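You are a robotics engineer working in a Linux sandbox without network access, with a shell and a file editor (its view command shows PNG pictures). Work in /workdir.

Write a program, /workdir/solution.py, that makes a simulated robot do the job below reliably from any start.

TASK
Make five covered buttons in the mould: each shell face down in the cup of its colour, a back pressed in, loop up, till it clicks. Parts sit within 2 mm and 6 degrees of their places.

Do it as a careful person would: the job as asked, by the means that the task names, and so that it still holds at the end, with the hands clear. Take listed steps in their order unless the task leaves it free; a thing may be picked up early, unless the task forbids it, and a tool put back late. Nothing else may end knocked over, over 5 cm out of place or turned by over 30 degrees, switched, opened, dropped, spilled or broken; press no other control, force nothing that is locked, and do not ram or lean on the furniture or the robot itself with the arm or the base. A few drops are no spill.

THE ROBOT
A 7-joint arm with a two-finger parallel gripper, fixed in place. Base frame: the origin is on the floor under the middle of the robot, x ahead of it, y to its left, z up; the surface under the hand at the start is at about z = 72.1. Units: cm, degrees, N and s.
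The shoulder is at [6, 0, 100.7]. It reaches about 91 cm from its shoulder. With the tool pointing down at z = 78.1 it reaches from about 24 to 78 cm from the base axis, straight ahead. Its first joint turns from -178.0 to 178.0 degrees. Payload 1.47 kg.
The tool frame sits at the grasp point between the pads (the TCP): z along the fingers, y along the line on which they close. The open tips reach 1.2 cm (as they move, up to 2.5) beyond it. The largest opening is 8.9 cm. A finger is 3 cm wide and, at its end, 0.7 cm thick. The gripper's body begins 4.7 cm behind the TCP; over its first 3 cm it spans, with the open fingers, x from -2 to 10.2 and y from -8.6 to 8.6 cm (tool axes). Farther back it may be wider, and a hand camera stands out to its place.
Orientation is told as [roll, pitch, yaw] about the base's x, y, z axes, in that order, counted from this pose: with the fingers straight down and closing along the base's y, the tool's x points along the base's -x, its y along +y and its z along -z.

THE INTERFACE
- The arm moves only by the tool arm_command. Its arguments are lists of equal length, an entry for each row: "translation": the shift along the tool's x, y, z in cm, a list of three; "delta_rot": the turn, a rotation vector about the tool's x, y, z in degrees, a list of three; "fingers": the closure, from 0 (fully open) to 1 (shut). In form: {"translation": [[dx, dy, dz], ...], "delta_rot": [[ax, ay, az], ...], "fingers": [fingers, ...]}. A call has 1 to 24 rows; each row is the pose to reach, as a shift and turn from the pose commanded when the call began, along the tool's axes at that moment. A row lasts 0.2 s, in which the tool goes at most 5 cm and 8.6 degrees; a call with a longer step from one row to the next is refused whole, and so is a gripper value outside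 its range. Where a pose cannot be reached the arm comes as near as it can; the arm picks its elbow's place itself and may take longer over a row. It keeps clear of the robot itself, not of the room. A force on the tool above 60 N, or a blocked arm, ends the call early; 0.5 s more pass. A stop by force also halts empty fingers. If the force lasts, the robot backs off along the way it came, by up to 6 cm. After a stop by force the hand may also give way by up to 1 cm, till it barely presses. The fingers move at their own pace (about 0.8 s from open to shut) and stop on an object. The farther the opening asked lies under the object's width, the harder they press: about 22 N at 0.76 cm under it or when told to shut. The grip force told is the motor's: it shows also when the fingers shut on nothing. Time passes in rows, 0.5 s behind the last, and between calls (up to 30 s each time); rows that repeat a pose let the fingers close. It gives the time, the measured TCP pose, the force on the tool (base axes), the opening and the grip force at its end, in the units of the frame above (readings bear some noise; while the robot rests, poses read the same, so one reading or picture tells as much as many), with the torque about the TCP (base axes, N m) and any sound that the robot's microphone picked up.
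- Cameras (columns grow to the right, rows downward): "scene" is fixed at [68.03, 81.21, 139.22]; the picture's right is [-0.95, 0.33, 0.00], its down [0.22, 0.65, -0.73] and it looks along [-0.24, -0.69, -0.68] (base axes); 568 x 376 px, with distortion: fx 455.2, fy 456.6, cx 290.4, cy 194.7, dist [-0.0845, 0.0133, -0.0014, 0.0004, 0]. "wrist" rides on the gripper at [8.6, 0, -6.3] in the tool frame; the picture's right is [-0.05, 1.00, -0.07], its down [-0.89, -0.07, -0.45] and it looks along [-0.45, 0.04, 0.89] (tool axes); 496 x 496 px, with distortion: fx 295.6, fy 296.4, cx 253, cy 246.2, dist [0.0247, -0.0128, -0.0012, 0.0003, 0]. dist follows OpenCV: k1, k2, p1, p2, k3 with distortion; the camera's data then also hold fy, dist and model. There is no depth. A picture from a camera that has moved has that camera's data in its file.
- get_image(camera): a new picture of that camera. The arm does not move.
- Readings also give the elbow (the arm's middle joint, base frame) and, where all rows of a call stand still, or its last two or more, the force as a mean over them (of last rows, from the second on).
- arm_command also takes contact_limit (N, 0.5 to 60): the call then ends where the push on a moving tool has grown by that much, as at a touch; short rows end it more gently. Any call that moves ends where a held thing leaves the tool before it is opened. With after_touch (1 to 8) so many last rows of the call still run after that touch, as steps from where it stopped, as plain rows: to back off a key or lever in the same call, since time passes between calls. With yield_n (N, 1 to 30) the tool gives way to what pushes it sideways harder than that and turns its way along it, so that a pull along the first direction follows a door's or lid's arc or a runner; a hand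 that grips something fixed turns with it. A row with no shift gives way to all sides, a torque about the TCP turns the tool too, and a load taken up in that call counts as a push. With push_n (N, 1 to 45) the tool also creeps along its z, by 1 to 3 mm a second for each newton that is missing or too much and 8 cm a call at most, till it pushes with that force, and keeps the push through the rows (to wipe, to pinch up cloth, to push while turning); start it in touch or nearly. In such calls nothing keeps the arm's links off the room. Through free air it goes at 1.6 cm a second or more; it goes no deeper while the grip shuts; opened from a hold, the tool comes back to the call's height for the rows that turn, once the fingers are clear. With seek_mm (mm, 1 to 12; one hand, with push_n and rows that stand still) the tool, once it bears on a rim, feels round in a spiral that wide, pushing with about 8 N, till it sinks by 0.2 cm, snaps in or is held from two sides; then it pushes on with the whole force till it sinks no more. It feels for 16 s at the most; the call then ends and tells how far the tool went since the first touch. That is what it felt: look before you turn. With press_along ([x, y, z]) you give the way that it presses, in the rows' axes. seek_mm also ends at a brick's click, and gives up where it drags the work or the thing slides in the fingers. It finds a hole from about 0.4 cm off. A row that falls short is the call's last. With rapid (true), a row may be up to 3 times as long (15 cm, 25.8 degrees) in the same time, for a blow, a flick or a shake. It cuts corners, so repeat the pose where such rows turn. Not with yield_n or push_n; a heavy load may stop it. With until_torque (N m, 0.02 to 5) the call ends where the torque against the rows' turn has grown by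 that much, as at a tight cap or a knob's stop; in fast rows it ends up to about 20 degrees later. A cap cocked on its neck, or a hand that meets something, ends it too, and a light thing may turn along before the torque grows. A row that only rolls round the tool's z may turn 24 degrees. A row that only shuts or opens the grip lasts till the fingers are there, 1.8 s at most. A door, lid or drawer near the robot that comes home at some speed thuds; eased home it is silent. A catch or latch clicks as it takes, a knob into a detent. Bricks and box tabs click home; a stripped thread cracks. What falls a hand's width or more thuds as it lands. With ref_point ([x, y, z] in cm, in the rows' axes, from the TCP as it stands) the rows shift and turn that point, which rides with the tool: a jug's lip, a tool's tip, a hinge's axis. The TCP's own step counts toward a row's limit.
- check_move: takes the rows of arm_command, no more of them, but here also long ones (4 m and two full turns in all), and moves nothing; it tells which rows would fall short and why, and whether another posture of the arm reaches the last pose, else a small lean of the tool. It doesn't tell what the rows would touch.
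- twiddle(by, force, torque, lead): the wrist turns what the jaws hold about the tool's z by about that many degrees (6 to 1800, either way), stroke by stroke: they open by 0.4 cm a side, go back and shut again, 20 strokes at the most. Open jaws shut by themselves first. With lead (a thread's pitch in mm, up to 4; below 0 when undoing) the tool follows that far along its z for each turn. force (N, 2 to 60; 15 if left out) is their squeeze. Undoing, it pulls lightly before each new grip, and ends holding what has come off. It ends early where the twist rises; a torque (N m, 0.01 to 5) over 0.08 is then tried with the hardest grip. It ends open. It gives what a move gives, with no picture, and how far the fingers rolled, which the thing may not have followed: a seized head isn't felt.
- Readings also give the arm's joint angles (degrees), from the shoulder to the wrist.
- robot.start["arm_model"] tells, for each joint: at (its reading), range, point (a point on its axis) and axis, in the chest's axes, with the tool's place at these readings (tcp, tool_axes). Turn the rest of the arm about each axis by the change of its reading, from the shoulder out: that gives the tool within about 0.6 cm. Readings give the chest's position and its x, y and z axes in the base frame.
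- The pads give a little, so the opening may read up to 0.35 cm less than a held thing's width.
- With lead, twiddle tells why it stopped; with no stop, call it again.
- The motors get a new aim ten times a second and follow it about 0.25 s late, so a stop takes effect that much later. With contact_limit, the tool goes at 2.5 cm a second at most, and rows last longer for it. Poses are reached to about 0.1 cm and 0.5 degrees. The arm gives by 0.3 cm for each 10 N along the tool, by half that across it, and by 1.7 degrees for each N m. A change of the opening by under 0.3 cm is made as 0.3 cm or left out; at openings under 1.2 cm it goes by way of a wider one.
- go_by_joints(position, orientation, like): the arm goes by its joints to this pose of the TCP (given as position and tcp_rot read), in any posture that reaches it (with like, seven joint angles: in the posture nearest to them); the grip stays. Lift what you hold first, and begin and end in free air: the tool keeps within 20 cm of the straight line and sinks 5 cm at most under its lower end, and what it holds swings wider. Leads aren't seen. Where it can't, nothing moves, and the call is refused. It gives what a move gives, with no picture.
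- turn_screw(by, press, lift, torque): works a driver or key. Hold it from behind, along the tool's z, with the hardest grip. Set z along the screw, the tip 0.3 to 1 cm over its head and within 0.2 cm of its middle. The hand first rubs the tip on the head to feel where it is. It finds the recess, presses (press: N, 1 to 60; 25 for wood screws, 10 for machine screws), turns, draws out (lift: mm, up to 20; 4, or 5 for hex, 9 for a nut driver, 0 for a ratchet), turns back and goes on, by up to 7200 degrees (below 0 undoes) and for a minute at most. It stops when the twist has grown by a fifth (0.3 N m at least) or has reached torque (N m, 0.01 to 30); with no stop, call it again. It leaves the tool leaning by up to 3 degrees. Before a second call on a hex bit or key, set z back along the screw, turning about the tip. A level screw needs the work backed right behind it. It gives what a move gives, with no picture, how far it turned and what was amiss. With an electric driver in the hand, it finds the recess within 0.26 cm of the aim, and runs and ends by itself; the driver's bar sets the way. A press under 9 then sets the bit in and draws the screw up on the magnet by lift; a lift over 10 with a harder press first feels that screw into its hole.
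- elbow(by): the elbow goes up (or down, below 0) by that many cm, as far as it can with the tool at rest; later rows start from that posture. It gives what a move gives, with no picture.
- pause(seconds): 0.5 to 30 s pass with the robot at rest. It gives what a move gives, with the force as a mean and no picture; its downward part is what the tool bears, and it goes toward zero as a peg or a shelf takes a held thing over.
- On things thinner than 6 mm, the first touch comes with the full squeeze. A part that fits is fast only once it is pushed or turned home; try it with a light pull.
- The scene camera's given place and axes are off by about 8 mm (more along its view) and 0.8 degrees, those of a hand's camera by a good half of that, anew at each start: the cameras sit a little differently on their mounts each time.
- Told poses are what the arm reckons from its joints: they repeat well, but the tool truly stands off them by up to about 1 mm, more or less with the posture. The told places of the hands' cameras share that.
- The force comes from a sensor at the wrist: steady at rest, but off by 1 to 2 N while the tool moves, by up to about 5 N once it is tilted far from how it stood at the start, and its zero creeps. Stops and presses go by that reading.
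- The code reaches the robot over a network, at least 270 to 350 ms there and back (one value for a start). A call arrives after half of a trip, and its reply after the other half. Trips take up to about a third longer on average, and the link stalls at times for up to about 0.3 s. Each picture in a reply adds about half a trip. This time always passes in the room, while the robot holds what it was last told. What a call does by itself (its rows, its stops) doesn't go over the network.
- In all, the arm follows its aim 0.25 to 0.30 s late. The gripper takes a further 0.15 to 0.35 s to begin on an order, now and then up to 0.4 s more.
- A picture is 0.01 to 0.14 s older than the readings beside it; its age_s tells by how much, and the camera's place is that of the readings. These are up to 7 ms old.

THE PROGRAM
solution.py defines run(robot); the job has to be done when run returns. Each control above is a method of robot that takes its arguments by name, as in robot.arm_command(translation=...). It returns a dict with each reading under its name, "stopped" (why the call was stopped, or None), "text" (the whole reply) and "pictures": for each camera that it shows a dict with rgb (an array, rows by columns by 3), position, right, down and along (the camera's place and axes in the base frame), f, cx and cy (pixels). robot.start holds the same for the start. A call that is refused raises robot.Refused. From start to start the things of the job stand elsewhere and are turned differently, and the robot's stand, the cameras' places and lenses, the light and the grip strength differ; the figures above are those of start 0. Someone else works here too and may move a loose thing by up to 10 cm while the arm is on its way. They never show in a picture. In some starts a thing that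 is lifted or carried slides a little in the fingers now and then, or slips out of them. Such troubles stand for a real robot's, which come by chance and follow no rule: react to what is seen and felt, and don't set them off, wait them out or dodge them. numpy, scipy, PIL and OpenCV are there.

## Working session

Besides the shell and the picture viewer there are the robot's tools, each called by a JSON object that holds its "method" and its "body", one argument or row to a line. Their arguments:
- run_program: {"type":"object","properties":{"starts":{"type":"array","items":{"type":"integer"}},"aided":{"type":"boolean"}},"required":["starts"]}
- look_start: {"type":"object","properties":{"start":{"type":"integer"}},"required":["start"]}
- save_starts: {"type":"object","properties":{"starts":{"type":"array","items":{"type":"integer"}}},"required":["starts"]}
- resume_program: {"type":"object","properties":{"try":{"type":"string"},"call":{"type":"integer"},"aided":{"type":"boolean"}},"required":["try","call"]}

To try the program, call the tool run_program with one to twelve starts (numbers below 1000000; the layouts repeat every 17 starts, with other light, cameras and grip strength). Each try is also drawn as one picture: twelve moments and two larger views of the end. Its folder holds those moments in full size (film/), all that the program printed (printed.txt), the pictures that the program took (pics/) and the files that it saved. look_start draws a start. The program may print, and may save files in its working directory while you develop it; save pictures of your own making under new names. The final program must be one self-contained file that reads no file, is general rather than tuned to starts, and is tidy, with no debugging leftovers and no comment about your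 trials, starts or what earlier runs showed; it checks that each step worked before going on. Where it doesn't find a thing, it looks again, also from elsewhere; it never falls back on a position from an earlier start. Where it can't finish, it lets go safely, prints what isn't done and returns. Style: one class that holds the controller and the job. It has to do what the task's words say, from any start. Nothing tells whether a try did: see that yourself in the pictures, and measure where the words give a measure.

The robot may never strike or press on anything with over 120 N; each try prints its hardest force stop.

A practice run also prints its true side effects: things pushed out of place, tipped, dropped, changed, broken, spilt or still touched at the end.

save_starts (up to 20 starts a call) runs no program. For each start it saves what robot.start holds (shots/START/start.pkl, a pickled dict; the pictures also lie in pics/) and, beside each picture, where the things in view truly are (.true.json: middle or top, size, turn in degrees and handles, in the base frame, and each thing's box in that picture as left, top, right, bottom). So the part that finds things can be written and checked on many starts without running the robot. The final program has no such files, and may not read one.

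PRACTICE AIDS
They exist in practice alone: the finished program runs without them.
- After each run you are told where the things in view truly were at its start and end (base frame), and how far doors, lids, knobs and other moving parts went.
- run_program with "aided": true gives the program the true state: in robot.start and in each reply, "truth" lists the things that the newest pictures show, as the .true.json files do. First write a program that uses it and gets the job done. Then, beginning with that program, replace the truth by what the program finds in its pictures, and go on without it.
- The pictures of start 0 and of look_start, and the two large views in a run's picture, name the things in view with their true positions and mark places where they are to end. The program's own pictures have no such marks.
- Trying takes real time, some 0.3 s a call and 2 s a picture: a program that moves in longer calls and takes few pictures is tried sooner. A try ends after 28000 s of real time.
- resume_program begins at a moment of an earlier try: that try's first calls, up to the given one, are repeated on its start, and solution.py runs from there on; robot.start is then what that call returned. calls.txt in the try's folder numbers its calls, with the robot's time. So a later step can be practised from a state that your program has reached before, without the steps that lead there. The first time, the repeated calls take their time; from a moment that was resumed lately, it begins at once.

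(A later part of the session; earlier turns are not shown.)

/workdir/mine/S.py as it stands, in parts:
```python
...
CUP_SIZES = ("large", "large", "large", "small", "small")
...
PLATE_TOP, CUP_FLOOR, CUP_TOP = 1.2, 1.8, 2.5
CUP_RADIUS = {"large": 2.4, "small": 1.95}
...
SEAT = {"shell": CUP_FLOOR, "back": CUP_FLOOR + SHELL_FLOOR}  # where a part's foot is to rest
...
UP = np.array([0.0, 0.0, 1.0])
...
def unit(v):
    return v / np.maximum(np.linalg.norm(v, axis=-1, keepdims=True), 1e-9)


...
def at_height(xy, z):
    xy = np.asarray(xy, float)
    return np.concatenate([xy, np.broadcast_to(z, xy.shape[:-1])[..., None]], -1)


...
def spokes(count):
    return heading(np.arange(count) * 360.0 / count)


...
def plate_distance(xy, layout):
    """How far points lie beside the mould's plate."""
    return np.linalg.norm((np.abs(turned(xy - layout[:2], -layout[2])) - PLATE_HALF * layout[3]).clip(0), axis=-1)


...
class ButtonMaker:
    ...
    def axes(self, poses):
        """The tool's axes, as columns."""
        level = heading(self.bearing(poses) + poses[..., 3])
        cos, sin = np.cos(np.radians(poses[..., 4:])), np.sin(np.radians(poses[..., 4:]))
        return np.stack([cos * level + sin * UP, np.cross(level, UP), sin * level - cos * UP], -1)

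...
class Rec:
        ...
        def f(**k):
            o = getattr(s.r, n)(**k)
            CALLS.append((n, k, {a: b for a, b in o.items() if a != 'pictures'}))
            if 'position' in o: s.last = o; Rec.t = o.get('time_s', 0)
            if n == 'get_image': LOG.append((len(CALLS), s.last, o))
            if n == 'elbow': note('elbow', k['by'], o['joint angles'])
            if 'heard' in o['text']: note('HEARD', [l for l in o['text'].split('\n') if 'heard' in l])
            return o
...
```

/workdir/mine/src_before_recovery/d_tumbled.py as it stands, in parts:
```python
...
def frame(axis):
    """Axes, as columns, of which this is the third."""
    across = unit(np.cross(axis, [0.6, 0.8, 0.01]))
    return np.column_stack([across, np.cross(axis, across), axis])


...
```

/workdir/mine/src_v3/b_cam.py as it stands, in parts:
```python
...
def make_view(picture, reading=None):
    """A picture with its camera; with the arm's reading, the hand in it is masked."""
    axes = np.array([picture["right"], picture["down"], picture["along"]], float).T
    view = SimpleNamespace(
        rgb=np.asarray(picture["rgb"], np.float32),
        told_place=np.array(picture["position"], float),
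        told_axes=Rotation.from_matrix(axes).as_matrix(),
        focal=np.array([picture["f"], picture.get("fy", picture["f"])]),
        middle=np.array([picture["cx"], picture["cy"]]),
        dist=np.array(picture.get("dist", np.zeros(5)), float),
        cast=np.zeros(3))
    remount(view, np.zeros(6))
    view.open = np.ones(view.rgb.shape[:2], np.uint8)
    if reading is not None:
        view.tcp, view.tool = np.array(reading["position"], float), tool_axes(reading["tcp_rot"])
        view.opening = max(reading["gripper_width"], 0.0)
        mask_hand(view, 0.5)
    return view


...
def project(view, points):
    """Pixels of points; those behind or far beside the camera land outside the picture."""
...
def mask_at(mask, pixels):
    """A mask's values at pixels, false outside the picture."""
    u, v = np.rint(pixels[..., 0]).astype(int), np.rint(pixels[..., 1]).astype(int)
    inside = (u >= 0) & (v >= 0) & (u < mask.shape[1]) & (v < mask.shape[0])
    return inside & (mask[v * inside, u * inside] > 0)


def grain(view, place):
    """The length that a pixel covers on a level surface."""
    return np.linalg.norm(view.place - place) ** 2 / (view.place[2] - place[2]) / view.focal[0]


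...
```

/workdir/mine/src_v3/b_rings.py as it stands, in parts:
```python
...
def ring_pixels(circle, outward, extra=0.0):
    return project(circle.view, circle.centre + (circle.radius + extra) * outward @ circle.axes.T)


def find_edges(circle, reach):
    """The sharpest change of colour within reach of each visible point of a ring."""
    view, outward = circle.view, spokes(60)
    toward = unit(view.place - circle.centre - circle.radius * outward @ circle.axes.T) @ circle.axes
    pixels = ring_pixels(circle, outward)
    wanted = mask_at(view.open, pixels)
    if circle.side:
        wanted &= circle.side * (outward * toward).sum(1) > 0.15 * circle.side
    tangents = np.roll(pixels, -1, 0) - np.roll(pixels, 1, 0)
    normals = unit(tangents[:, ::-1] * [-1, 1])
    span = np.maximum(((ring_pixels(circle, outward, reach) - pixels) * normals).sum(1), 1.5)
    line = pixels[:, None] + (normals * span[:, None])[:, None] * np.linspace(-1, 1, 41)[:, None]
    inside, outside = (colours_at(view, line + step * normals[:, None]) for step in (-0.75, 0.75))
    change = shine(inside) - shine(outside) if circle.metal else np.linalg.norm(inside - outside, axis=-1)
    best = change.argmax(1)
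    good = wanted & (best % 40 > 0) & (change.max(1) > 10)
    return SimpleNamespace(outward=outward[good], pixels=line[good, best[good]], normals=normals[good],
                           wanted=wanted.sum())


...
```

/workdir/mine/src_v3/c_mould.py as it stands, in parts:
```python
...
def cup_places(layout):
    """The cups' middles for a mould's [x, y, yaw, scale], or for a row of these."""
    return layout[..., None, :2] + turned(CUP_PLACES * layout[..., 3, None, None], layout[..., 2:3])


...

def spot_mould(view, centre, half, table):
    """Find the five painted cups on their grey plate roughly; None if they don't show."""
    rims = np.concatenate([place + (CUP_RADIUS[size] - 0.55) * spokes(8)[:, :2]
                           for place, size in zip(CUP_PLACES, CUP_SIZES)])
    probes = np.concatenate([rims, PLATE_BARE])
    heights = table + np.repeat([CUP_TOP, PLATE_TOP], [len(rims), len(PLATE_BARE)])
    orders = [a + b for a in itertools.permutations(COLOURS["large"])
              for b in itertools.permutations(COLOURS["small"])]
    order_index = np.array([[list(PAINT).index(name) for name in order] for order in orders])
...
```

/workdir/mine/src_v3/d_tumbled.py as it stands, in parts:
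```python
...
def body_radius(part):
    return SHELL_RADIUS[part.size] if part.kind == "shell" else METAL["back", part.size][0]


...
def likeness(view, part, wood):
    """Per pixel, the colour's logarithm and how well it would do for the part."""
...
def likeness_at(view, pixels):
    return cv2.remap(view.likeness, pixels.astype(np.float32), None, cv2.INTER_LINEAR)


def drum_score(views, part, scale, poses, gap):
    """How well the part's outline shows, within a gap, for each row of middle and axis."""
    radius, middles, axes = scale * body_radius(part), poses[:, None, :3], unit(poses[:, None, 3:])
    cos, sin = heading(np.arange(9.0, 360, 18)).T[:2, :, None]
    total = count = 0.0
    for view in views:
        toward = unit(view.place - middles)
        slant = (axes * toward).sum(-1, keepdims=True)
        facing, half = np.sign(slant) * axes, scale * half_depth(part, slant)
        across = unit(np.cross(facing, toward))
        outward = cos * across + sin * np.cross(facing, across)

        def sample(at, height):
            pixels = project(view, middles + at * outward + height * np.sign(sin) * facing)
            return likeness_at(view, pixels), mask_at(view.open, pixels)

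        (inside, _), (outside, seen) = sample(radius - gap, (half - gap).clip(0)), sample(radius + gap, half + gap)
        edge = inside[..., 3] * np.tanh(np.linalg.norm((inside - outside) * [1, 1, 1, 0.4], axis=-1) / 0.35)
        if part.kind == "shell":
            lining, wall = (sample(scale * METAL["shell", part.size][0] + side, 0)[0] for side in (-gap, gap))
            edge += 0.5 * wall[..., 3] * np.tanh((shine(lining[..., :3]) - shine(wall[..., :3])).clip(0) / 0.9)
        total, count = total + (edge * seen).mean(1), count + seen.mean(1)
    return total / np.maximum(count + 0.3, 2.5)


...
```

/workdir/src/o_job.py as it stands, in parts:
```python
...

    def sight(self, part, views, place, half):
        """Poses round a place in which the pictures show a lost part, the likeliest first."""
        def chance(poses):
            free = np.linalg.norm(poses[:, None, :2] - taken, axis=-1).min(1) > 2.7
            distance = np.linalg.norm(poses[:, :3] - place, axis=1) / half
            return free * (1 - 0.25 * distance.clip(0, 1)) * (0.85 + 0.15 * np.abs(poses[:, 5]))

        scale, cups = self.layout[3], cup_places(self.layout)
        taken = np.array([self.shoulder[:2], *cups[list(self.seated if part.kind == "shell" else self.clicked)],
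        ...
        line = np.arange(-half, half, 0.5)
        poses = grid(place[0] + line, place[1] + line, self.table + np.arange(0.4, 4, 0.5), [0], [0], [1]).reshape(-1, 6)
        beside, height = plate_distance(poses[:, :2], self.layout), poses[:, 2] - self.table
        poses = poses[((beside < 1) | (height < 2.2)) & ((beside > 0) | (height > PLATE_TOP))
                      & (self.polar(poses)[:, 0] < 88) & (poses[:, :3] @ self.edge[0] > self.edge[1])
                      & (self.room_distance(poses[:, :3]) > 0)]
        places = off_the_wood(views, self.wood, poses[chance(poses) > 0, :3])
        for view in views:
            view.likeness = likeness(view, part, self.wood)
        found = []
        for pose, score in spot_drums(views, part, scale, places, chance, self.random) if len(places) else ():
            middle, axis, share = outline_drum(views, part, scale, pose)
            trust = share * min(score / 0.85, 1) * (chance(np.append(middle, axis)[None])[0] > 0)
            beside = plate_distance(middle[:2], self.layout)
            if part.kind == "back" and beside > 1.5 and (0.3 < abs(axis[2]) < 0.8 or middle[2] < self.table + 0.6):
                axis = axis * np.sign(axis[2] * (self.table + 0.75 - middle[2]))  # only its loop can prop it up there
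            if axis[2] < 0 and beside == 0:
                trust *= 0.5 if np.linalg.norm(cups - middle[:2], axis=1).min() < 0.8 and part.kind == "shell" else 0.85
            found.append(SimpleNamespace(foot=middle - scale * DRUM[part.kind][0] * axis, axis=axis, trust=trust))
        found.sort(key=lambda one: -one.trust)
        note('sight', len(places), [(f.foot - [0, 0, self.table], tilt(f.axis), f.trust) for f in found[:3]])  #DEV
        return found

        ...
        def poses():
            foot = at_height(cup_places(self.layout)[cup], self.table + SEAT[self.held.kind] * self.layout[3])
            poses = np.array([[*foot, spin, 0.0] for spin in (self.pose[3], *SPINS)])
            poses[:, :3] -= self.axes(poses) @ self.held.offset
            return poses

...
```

```bash
cd /workdir && grep -n 'def mask_at' -A6 src/*.py | head -3; grep -ln 'def find_edges' src/*; python3 - <<'E'
import sys; sys.path.insert(0,'mine'); from ed import *
sub('b_cam.py','''        cast=np.zeros(3))
''','''        cast=np.zeros(3), cups=None)
''','''def grain(view, place):''','''def in_sight(view, points, pixels):
    """Whether points show at their pixels, or are hidden by the hand or, where these are marked, by the cups."""
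    hidden = view.cups and mask_at(view.cups.mask, pixels) & (points[..., 2] < view.cups.height)
    return mask_at(view.open, pixels) & np.logical_not(hidden)


def grain(view, place):''')
sub('b_rings.py','''    toward = unit(view.place - circle.centre - circle.radius * outward @ circle.axes.T) @ circle.axes
    pixels = ring_pixels(circle, outward)
    wanted = mask_at(view.open, pixels)
''','''    points = circle.centre + circle.radius * outward @ circle.axes.T
    toward, pixels = unit(view.place - points) @ circle.axes, project(view, points)
    wanted = in_sight(view, points, pixels)
''')
sub('c_mould.py','''def spot_mould(view''','''def mark_cups(view, table, layout):
    """Note where the cups hide what lies lower than their rims."""
    top = table + CUP_TOP * layout[3]
    view.cups = SimpleNamespace(mask=np.zeros_like(view.open), height=top - 0.5)
    for place, size in zip(cup_places(layout), CUP_SIZES):
        rim = project(view, at_height(place, top) + (CUP_RADIUS[size] * layout[3] + 0.1) * spokes(40))
        cv2.fillConvexPoly(view.cups.mask, np.rint(rim).astype(np.int32), 1)


def spot_mould(view''')
sub('d_tumbled.py','''            pixels = project(view, middles + at * outward + height * np.sign(sin) * facing)
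            return likeness_at(view, pixels), mask_at(view.open, pixels)
''','''            points = middles + at * outward + height * np.sign(sin) * facing
            pixels = project(view, points)
            return likeness_at(view, pixels), in_sight(view, points, pixels)
''')
sub('o_job.py','''            view.likeness = likeness(view, part, self.wood)
''','''            view.likeness = likeness(view, part, self.wood)
            mark_cups(view, self.table, self.layout)
''','''            beside = plate_distance(middle[:2], self.layout)
''','''            body = middle + 0.8 * scale * body_radius(part) * spokes(12) @ frame(axis).T
            trust *= 1.0 if (body[:, 2] > self.ground(body[:, :2])).all() else 0.5
            beside = plate_distance(middle[:2], self.layout)
''','''    def sight(self, part''','''    def ground(self, xy):
        """The height of the table, the plate, or the floor of a cup or of its shell, under points."""
        heights = [PLATE_TOP * (plate_distance(xy, self.layout) == 0)]
        for cup, place in enumerate(cup_places(self.layout)):
            within = np.linalg.norm(xy - place, axis=-1) < CUP_RADIUS[CUP_SIZES[cup]] * self.layout[3]
            heights.append(within * SEAT["back" if cup in self.seated else "shell"])
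        return self.table + self.layout[3] * np.max(heights, 0)

    def sight(self, part''')
E
sh mk.sh; cd mine; sh two.sh t16.py > new.txt; cat > cmp.py <<'E'
A={l.split()[0]:l.split() for l in open('base.txt')}; fa=[];fb=[]
for l in open('new.txt'):
    b=l.split(); a=A.get(b[0])
    if not a or len(b)<9: print(l.strip()); continue
    for x,f in((a,fa),(b,fb)):
        if x[8]=='|' and float(x[10])>1: f.append(float(x[9]))
    if abs(float(a[3])-float(b[3]))>.05 or 'BAD' in a+b or float(b[3])<.62: print(*b[:3],'  ',*a[3:11],' -> ',*b[3:11],'BAD'*('BAD' in b))
print(sorted(fa)[-12:],sorted(fb)[-12:])
E
python3 cmp.py
```

```text
src/b_cam.py:61:def mask_at(mask, pixels):
src/b_cam.py-62-    """A mask's values at pixels, false outside the picture."""
src/b_cam.py-63-    u, v = np.rint(pixels[..., 0]).astype(int), np.rint(pixels[..., 1]).astype(int)
src/b_rings.py
a10 shell red    0.68 err 0.15 tilt 3/0 | 0.43 2.8  ->  0.63 err 0.17 tilt 2/0 | 0.30 3.0 
a22 shell blue    0.53 err 0.17 tilt 58/56 | 0.24 4.2  ->  0.53 err 0.16 tilt 57/56 | 0.28 3.9 
a25 back large    0.36 err 0.10 tilt 93/90 | 0.30 16.5  ->  0.18 err 18.69 tilt 158/90 | 0.16 19.3 BAD
a28 back small    0.52 err 0.22 tilt 14/25 | 0.28 6.5  ->  0.53 err 0.22 tilt 14/25 | 0.27 6.3 BAD
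b71 shell pink    0.48 err 0.29 tilt 103/81 | 0.36 3.6  ->  0.48 err 0.29 tilt 102/81 | 0.32 3.5 BAD
b75 shell pink    0.51 err 0.23 tilt 100/81 | 0.29 3.6  ->  0.54 err 0.23 tilt 100/81 | 0.33 3.6 BAD
r017s60p69 back small    0.31 err 12.99 tilt 40/180 | 0.29 9.6  ->  0.19 err 12.92 tilt 41/180 | 0.17 14.2 BAD
r017s60p73 back small    0.76 err 0.28 tilt 172/180 | 0.29 9.8  ->  0.83 err 0.24 tilt 175/180 | 0.21 9.1 
r017s61p47 shell green    0.53 err 0.10 tilt 4/0 | 0.34 22.2  ->  0.51 err 0.11 tilt 2/0 | 0.42 22.2 
w027s102p150 back large    0.98 err 13.26 tilt 2/31 | 0.72 0.2  ->  0.98 err 13.26 tilt 2/31 | 0.76 0.2 BAD
w027s106p101 back small    0.47 err 0.16 tilt 4/0 | 0.35 9.4  ->  0.25 err 1.69 tilt 116/0 | 0.25 11.4 BAD
w027s106p116 back small    0.55 err 0.18 tilt 5/0 | 0.31 2.9  ->  0.55 err 0.18 tilt 4/0 | 0.29 1.8 
w027s106p120 back small    0.51 err 0.15 tilt 7/0 | 0.35 2.9  ->  0.58 err 0.14 tilt 3/0 | 0.24 8.7 
w027s106p65 back large    0.67 err 0.12 tilt 37/33 | 0.40 6.7  ->  0.74 err 0.12 tilt 36/33 | 0.30 5.6 
w027s106p84 back large    0.70 err 0.15 tilt 2/0 | 0.36 9.1  ->  0.78 err 0.15 tilt 1/0 | 0.28 9.3 
w027s106p97 back small    0.54 err 0.13 tilt 4/0 | 0.34 2.8  ->  0.56 err 0.13 tilt 4/0 | 0.22 1.3 
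w027s107p102 back large    0.55 err 0.07 tilt 2/0 | 0.41 7.4  ->  0.57 err 0.09 tilt 1/0 | 0.25 7.5 
w027s107p121 back small    0.43 err 12.64 tilt 57/0 | 0.36 0.4  ->  0.29 err 1.55 tilt 37/0 | 0.25 3.2 BAD
w027s107p125 back small    0.44 err 16.85 tilt 125/0 | 0.38 0.4  ->  0.43 err 16.85 tilt 124/0 | 0.24 0.6 BAD
w027s107p140 back small    0.31 err 1.77 tilt 120/0 | 0.30 3.1  ->  0.28 err 1.36 tilt 122/0 | 0.25 3.2 BAD
w027s107p144 back small    0.48 err 0.10 tilt 2/0 | 0.38 2.7  ->  0.51 err 0.08 tilt 1/0 | 0.30 11.8 
[0.4, 0.4, 0.41, 0.41, 0.41, 0.41, 0.41, 0.42, 0.42, 0.43, 0.44, 0.45] [0.42, 0.42, 0.42, 0.42, 0.43, 0.43, 0.43, 0.44, 0.44, 0.44, 0.46, 0.56]
```

```bash
cd /workdir && awk '$10>0.42 && $11>1' mine/new.txt; python3 - <<'E'
import sys; sys.path.insert(0,'mine'); from ed import *
sub('o_job.py','''            body = middle + 0.8 * scale * body_radius(part) * spokes(12) @ frame(axis).T
            trust *= 1.0 if (body[:, 2] > self.ground(body[:, :2])).all() else 0.5
''','','''            distance = np.linalg.norm(poses[:, :3] - place, axis=1) / half
''','''            lowest = poses[:, :3] + 0.7 * scale * body_radius(part) * unit(poses[:, 5:] * poses[:, 3:] - UP)
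            free &= lowest[:, 2] > self.ground(lowest[:, :2])
            distance = np.linalg.norm(poses[:, :3] - place, axis=1) / half
''','''(plate_distance(xy, self.layout) == 0)]''','''(plate_distance(xy, self.layout * [1, 1, 1, 0.95]) == 0)]''',
'''< CUP_RADIUS[CUP_SIZES[cup]] * self.layout[3]
''','''< CUP_RADIUS[CUP_SIZES[cup]] * self.layout[3] - 0.2
''')
sub('d_tumbled.py','''[1, 1, 1, 0.4], axis=-1) / 0.35)''','''[1, 1, 1, 0.4], axis=-1) / contrast)''','''    total = count = 0.0
''','''    contrast = 0.35 if part.kind == "shell" else 0.22
    total = count = 0.0
''')
E
sh mk.sh; cd mine; KIND=back sh two.sh t16.py > new.txt; python3 cmp.py;  awk '$10>0.42 && $11>1' new.txt
```

```text
a08 back small 0.66 err 0.14 tilt 3/0 | 0.44 7.5 6s 2.84 1.00 
a09 back small 0.92 err 0.12 tilt 5/0 | 0.44 6.1 6s 2.75 1.00 
a27 back large 0.67 err 0.22 tilt 0/0 | 0.46 5.9 6s 2.01 1.00 
a34 back small 0.93 err 0.08 tilt 133/128 | 0.43 7.6 6s 1.00 0.32 
a42 back large 0.87 err 0.04 tilt 0/0 | 0.43 6.0 7s 2.15 1.00 
a57 back large 0.91 err 0.14 tilt 143/139 | 0.56 10.7 6s 1.00 0.39 
a58 back small 0.94 err 0.13 tilt 2/0 | 0.43 18.2 6s 2.01 1.00 
w027s111p64 shell pink 0.81 err 0.10 tilt 2/0 | 0.44 3.6 12s 1.72 1.00 
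a08 back small    0.68 err 0.14 tilt 3/0 | 0.34 11.2  ->  0.75 err 0.13 tilt 3/0 | 0.36 11.2 
a25 back large    0.36 err 0.10 tilt 93/90 | 0.30 16.5  ->  0.34 err 18.15 tilt 75/90 | 0.29 20.7 BAD
a28 back small    0.52 err 0.22 tilt 14/25 | 0.28 6.5  ->  0.57 err 0.21 tilt 15/25 | 0.33 14.0 BAD
a43 back small    0.83 err 0.04 tilt 3/0 | 0.27 7.0  ->  0.90 err 0.04 tilt 3/0 | 0.41 10.7 
a48 back small    0.73 err 0.10 tilt 5/7 | 0.26 7.6  ->  0.78 err 0.10 tilt 5/7 | 0.28 7.6 
r017s60p69 back small    0.31 err 12.99 tilt 40/180 | 0.29 9.6  ->  0.30 err 18.89 tilt 74/180 | 0.29 12.9 BAD
r017s60p73 back small    0.76 err 0.28 tilt 172/180 | 0.29 9.8  ->  0.83 err 0.25 tilt 175/180 | 0.43 2.5 
w027s102p150 back large    0.98 err 13.26 tilt 2/31 | 0.72 0.2  ->  0.98 err 13.26 tilt 2/31 | 0.80 0.2 BAD
w027s102p57 back large    0.81 err 0.22 tilt 31/27 | 0.31 3.9  ->  0.89 err 0.22 tilt 31/27 | 0.42 7.1 
w027s106p101 back small    0.47 err 0.16 tilt 4/0 | 0.35 9.4  ->  0.59 err 0.17 tilt 4/0 | 0.49 9.7 
w027s106p116 back small    0.55 err 0.18 tilt 5/0 | 0.31 2.9  ->  0.65 err 0.18 tilt 3/0 | 0.41 9.8 
w027s106p120 back small    0.51 err 0.15 tilt 7/0 | 0.35 2.9  ->  0.54 err 0.47 tilt 30/0 | 0.39 8.8 BAD
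w027s106p61 back large    0.75 err 0.12 tilt 30/27 | 0.45 9.8  ->  0.83 err 0.12 tilt 30/27 | 0.41 7.3 
w027s106p65 back large    0.67 err 0.12 tilt 37/33 | 0.40 6.7  ->  0.79 err 0.11 tilt 36/33 | 0.47 6.5 
w027s106p84 back large    0.70 err 0.15 tilt 2/0 | 0.36 9.1  ->  0.84 err 0.15 tilt 1/0 | 0.32 9.7 
w027s106p97 back small    0.54 err 0.13 tilt 4/0 | 0.34 2.8  ->  0.71 err 0.13 tilt 4/0 | 0.44 10.5 
w027s107p102 back large    0.55 err 0.07 tilt 2/0 | 0.41 7.4  ->  0.67 err 0.08 tilt 1/0 | 0.32 6.8 
w027s107p121 back small    0.43 err 12.64 tilt 57/0 | 0.36 0.4  ->  0.53 err 0.05 tilt 1/0 | 0.44 11.9 
w027s107p125 back small    0.44 err 16.85 tilt 125/0 | 0.38 0.4  ->  0.64 err 0.06 tilt 5/0 | 0.33 3.1 
w027s107p140 back small    0.31 err 1.77 tilt 120/0 | 0.30 3.1  ->  0.37 err 11.93 tilt 13/0 | 0.35 0.7 BAD
w027s107p144 back small    0.48 err 0.10 tilt 2/0 | 0.38 2.7  ->  0.62 err 0.08 tilt 1/0 | 0.31 9.1 
[0.37, 0.37, 0.38, 0.39, 0.4, 0.4, 0.41, 0.41, 0.41, 0.42, 0.42, 0.45] [0.43, 0.44, 0.44, 0.44, 0.45, 0.45, 0.45, 0.47, 0.49, 0.49, 0.54, 0.64]
a03 back small 0.84 err 0.14 tilt 132/128 | 0.49 16.8 6s 1.00 0.30 
a29 back small 0.76 err 0.12 tilt 2/0 | 0.43 14.9 6s 2.22 1.00 
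a31 back large 1.00 err 0.11 tilt 2/0 | 0.45 5.6 7s 1.66 1.00 
a32 back large 0.83 err 0.11 tilt 14/18 | 0.45 6.0 6s 1.93 1.00 
a34 back small 0.95 err 0.08 tilt 133/128 | 0.64 16.4 6s 1.00 0.32 
a57 back large 0.93 err 0.14 tilt 143/139 | 0.54 10.7 7s 1.00 0.39 
a58 back small 0.97 err 0.13 tilt 2/0 | 0.44 18.3 7s 2.01 1.00 
r017s60p73 back small 0.83 err 0.25 tilt 175/180 | 0.43 2.5 6s 1.00 0.25 
r017s60p77 back small 0.96 err 0.12 tilt 134/128 | 0.45 4.9 6s 1.00 0.28 
w027s106p101 back small 0.59 err 0.17 tilt 4/0 | 0.49 9.7 5s 1.89 1.00 
w027s106p65 back large 0.79 err 0.11 tilt 36/33 | 0.47 6.5 6s 1.40 1.00 
w027s106p97 back small 0.71 err 0.13 tilt 4/0 | 0.44 10.5 5s 1.61 1.00 
w027s107p121 back small 0.53 err 0.05 tilt 1/0 | 0.44 11.9 6s 3.19 1.00 
```

```bash
cd /workdir && wc -l src/*.py && cat mk.sh && cat src/d_tumbled.py
```

```text
  137 src/a_head.py
  113 src/b_cam.py
   49 src/b_rings.py
   83 src/c_mould.py
   73 src/d_parts.py
  111 src/d_tumbled.py
   74 src/e_room.py
  245 src/m_class.py
  156 src/n_look.py
  443 src/o_job.py
   86 src/z_dev.py
 1570 total
cd /workdir; cat src/[a-z]_*.py > mine/S.py
if [ "$1" = dev ]; then sed "s/^MODE = .*/MODE = '${2:-none}'/" mine/S.py > solution.py; fi
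if [ "$1" = final ]; then cat src/[a-y]_*.py | grep -v '#DEV' > solution.py; fi
# ---------------------------------------------------------------- a part that lies anyhow

def body_radius(part):
    return SHELL_RADIUS[part.size] if part.kind == "shell" else METAL["back", part.size][0]


def half_depth(part, slant):
    """Half the depth that a part's outline shows, by the cosine between its axis and the line of sight."""
    return DRUM[part.kind][1] + DRUM[part.kind][2] * np.tan(np.arccos(np.abs(slant).clip(0, 1)) / 2)


def likeness(view, part, wood):
    """Per pixel, the colour's logarithm and how well it would do for the part."""
    rgb = cv2.GaussianBlur(view.rgb, (0, 0), 0.7)
    tints = tint(rgb) - view.cast
    miss = np.linalg.norm(tints, axis=-1)
    if part.kind == "shell":
        rival = np.minimum(miss, tint_misses(tint(rgb), wood[None], 0.6)[..., 0])
        miss = paint_misses(tints, 0.5)[..., list(PAINT).index(part.colour)]
        miss += 2 * (miss - rival).clip(0)
    else:
        miss += (0.4 - rgb.max(-1) / 200).clip(0)
    return np.dstack([np.log(rgb + 10), (1.6 - miss / 0.25).clip(0, 1)]).astype(np.float32)


def likeness_at(view, pixels):
    return cv2.remap(view.likeness, pixels.astype(np.float32), None, cv2.INTER_LINEAR)


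def drum_score(views, part, scale, poses, gap):
    """How well the part's outline shows, within a gap, for each row of middle and axis."""
    radius, middles, axes = scale * body_radius(part), poses[:, None, :3], unit(poses[:, None, 3:])
    cos, sin = heading(np.arange(9.0, 360, 18)).T[:2, :, None]
    contrast = 0.35 if part.kind == "shell" else 0.22
    total = count = 0.0
    for view in views:
        toward = unit(view.place - middles)
        slant = (axes * toward).sum(-1, keepdims=True)
        facing, half = np.sign(slant) * axes, scale * half_depth(part, slant)
        across = unit(np.cross(facing, toward))
        outward = cos * across + sin * np.cross(facing, across)

        def sample(at, height):
            points = middles + at * outward + height * np.sign(sin) * facing
            pixels = project(view, points)
            return likeness_at(view, pixels), in_sight(view, points, pixels)

        (inside, _), (outside, seen) = sample(radius - gap, (half - gap).clip(0)), sample(radius + gap, half + gap)
        edge = inside[..., 3] * np.tanh(np.linalg.norm((inside - outside) * [1, 1, 1, 0.4], axis=-1) / contrast)
        if part.kind == "shell":
            lining, wall = (sample(scale * METAL["shell", part.size][0] + side, 0)[0] for side in (-gap, gap))
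            edge += 0.5 * wall[..., 3] * np.tanh((shine(lining[..., :3]) - shine(wall[..., :3])).clip(0) / 0.9)
        total, count = total + (edge * seen).mean(1), count + seen.mean(1)
    return total / np.maximum(count + 0.3, 2.5)


def spot_drums(views, part, scale, places, chance, random):
    """Poses round these places in which the part fits the pictures, each with its score."""
    def scores(poses, gap):
        rows = np.array_split(poses.reshape(-1, 6), poses.size // 30000 + 1)
        found = [drum_score(views, part, scale, some, gap) * chance(some) for some in rows]
        return np.concatenate(found).reshape(poses.shape[:-1])

    places = places[random.integers(len(places), size=min(40 * len(places), 200000))]
    axes = unit(random.normal(size=places.shape) * [1, 1, 1.5])
    poses = np.hstack([places + random.uniform(-0.25, 0.25, places.shape), axes])
    score = scores(poses, 0.25)
    for gap, most in ((0.25, 500), (0.2, 200), (0.15, 80), (0.12, 30), (0.1, 15)):
        poses = poses[np.argsort(-score)]
        poses = poses[np.sort(np.unique(np.rint(poses[:, :3] * 8 * gap), axis=0, return_index=True)[1])[:most]]
        for spread in (0.7 * gap, 0.35 * gap):
            tries = poses + random.normal(size=(10000 // most, *poses.shape)) * spread * [1, 1, 1, 0.8, 0.8, 0.8]
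            tries[0] = poses
            tries[..., 3:] = unit(tries[..., 3:])
            found = scores(tries, gap)
            poses, score = tries[found.argmax(0), np.arange(len(poses))], found.max(0)
    return zip(poses, score)


def face_pattern(views, part, scale, middle, axis):
    """Above 1 if this face of a part shows its lining or loop, below 1 if it is plain, 1 if it is out of sight."""
    radius, plain = (0.9, 0.68) if part.kind == "shell" else (0.6, 0.34)
    points = middle + np.linspace(0.05, radius, 9)[:, None, None] * scale * body_radius(part) * spokes(24) @ frame(axis).T
    found = []
    for view in views:
        pixels = project(view, points)
        if unit(view.place - middle) @ axis > 0.35 and mask_at(view.open, pixels).all():
            levels = likeness_at(view, pixels).reshape(-1, 4)[:, :3]
            found.append(np.percentile(np.linalg.norm(levels - np.median(levels, axis=0), axis=1), 95) / plain)
    return np.mean(found or [1.0])


def outline_drum(views, part, scale, pose):
    """Refine a rough pose: gives the middle, the axis from the foot up and which share of the outline fits."""
    def rings_at(x):
        found = []
        for view, slant in zip(views, slants):
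            facing = axes @ turn_matrix([*x[3:], 0]) * ([1, 1, 1] if slant > 0 else [1, -1, -1])
            found += [ring(view, x[:3] - side * scale * half_depth(part, slant) * facing[:, 2], scale * body_radius(part),
                           side, axes=facing) for side in (-1, 1)]
            if part.kind == "shell" and slant > 0.5:
                lining = scale * (METAL["shell", part.size][0] + 0.03)
                found += 2 * [ring(view, x[:3], lining, -int(slant < 0.85), metal=True, axes=facing)]
        return found

    axes = frame(max(pose[3:], -pose[3:], key=lambda axis: face_pattern(views, part, scale, pose[:3], axis)))
    slants = [unit(view.place - pose[:3]) @ axes[:, 2] for view in views]
    x, share = fit_rings(rings_at, [*pose[:3], 0.0, 0.0], [0.3, 0.3, 0.3, 17.0, 17.0], (0.2, 0.12, 0.18))
    return x[:3], axes @ turn_matrix([*x[3:], 0])[:, 2], share
```

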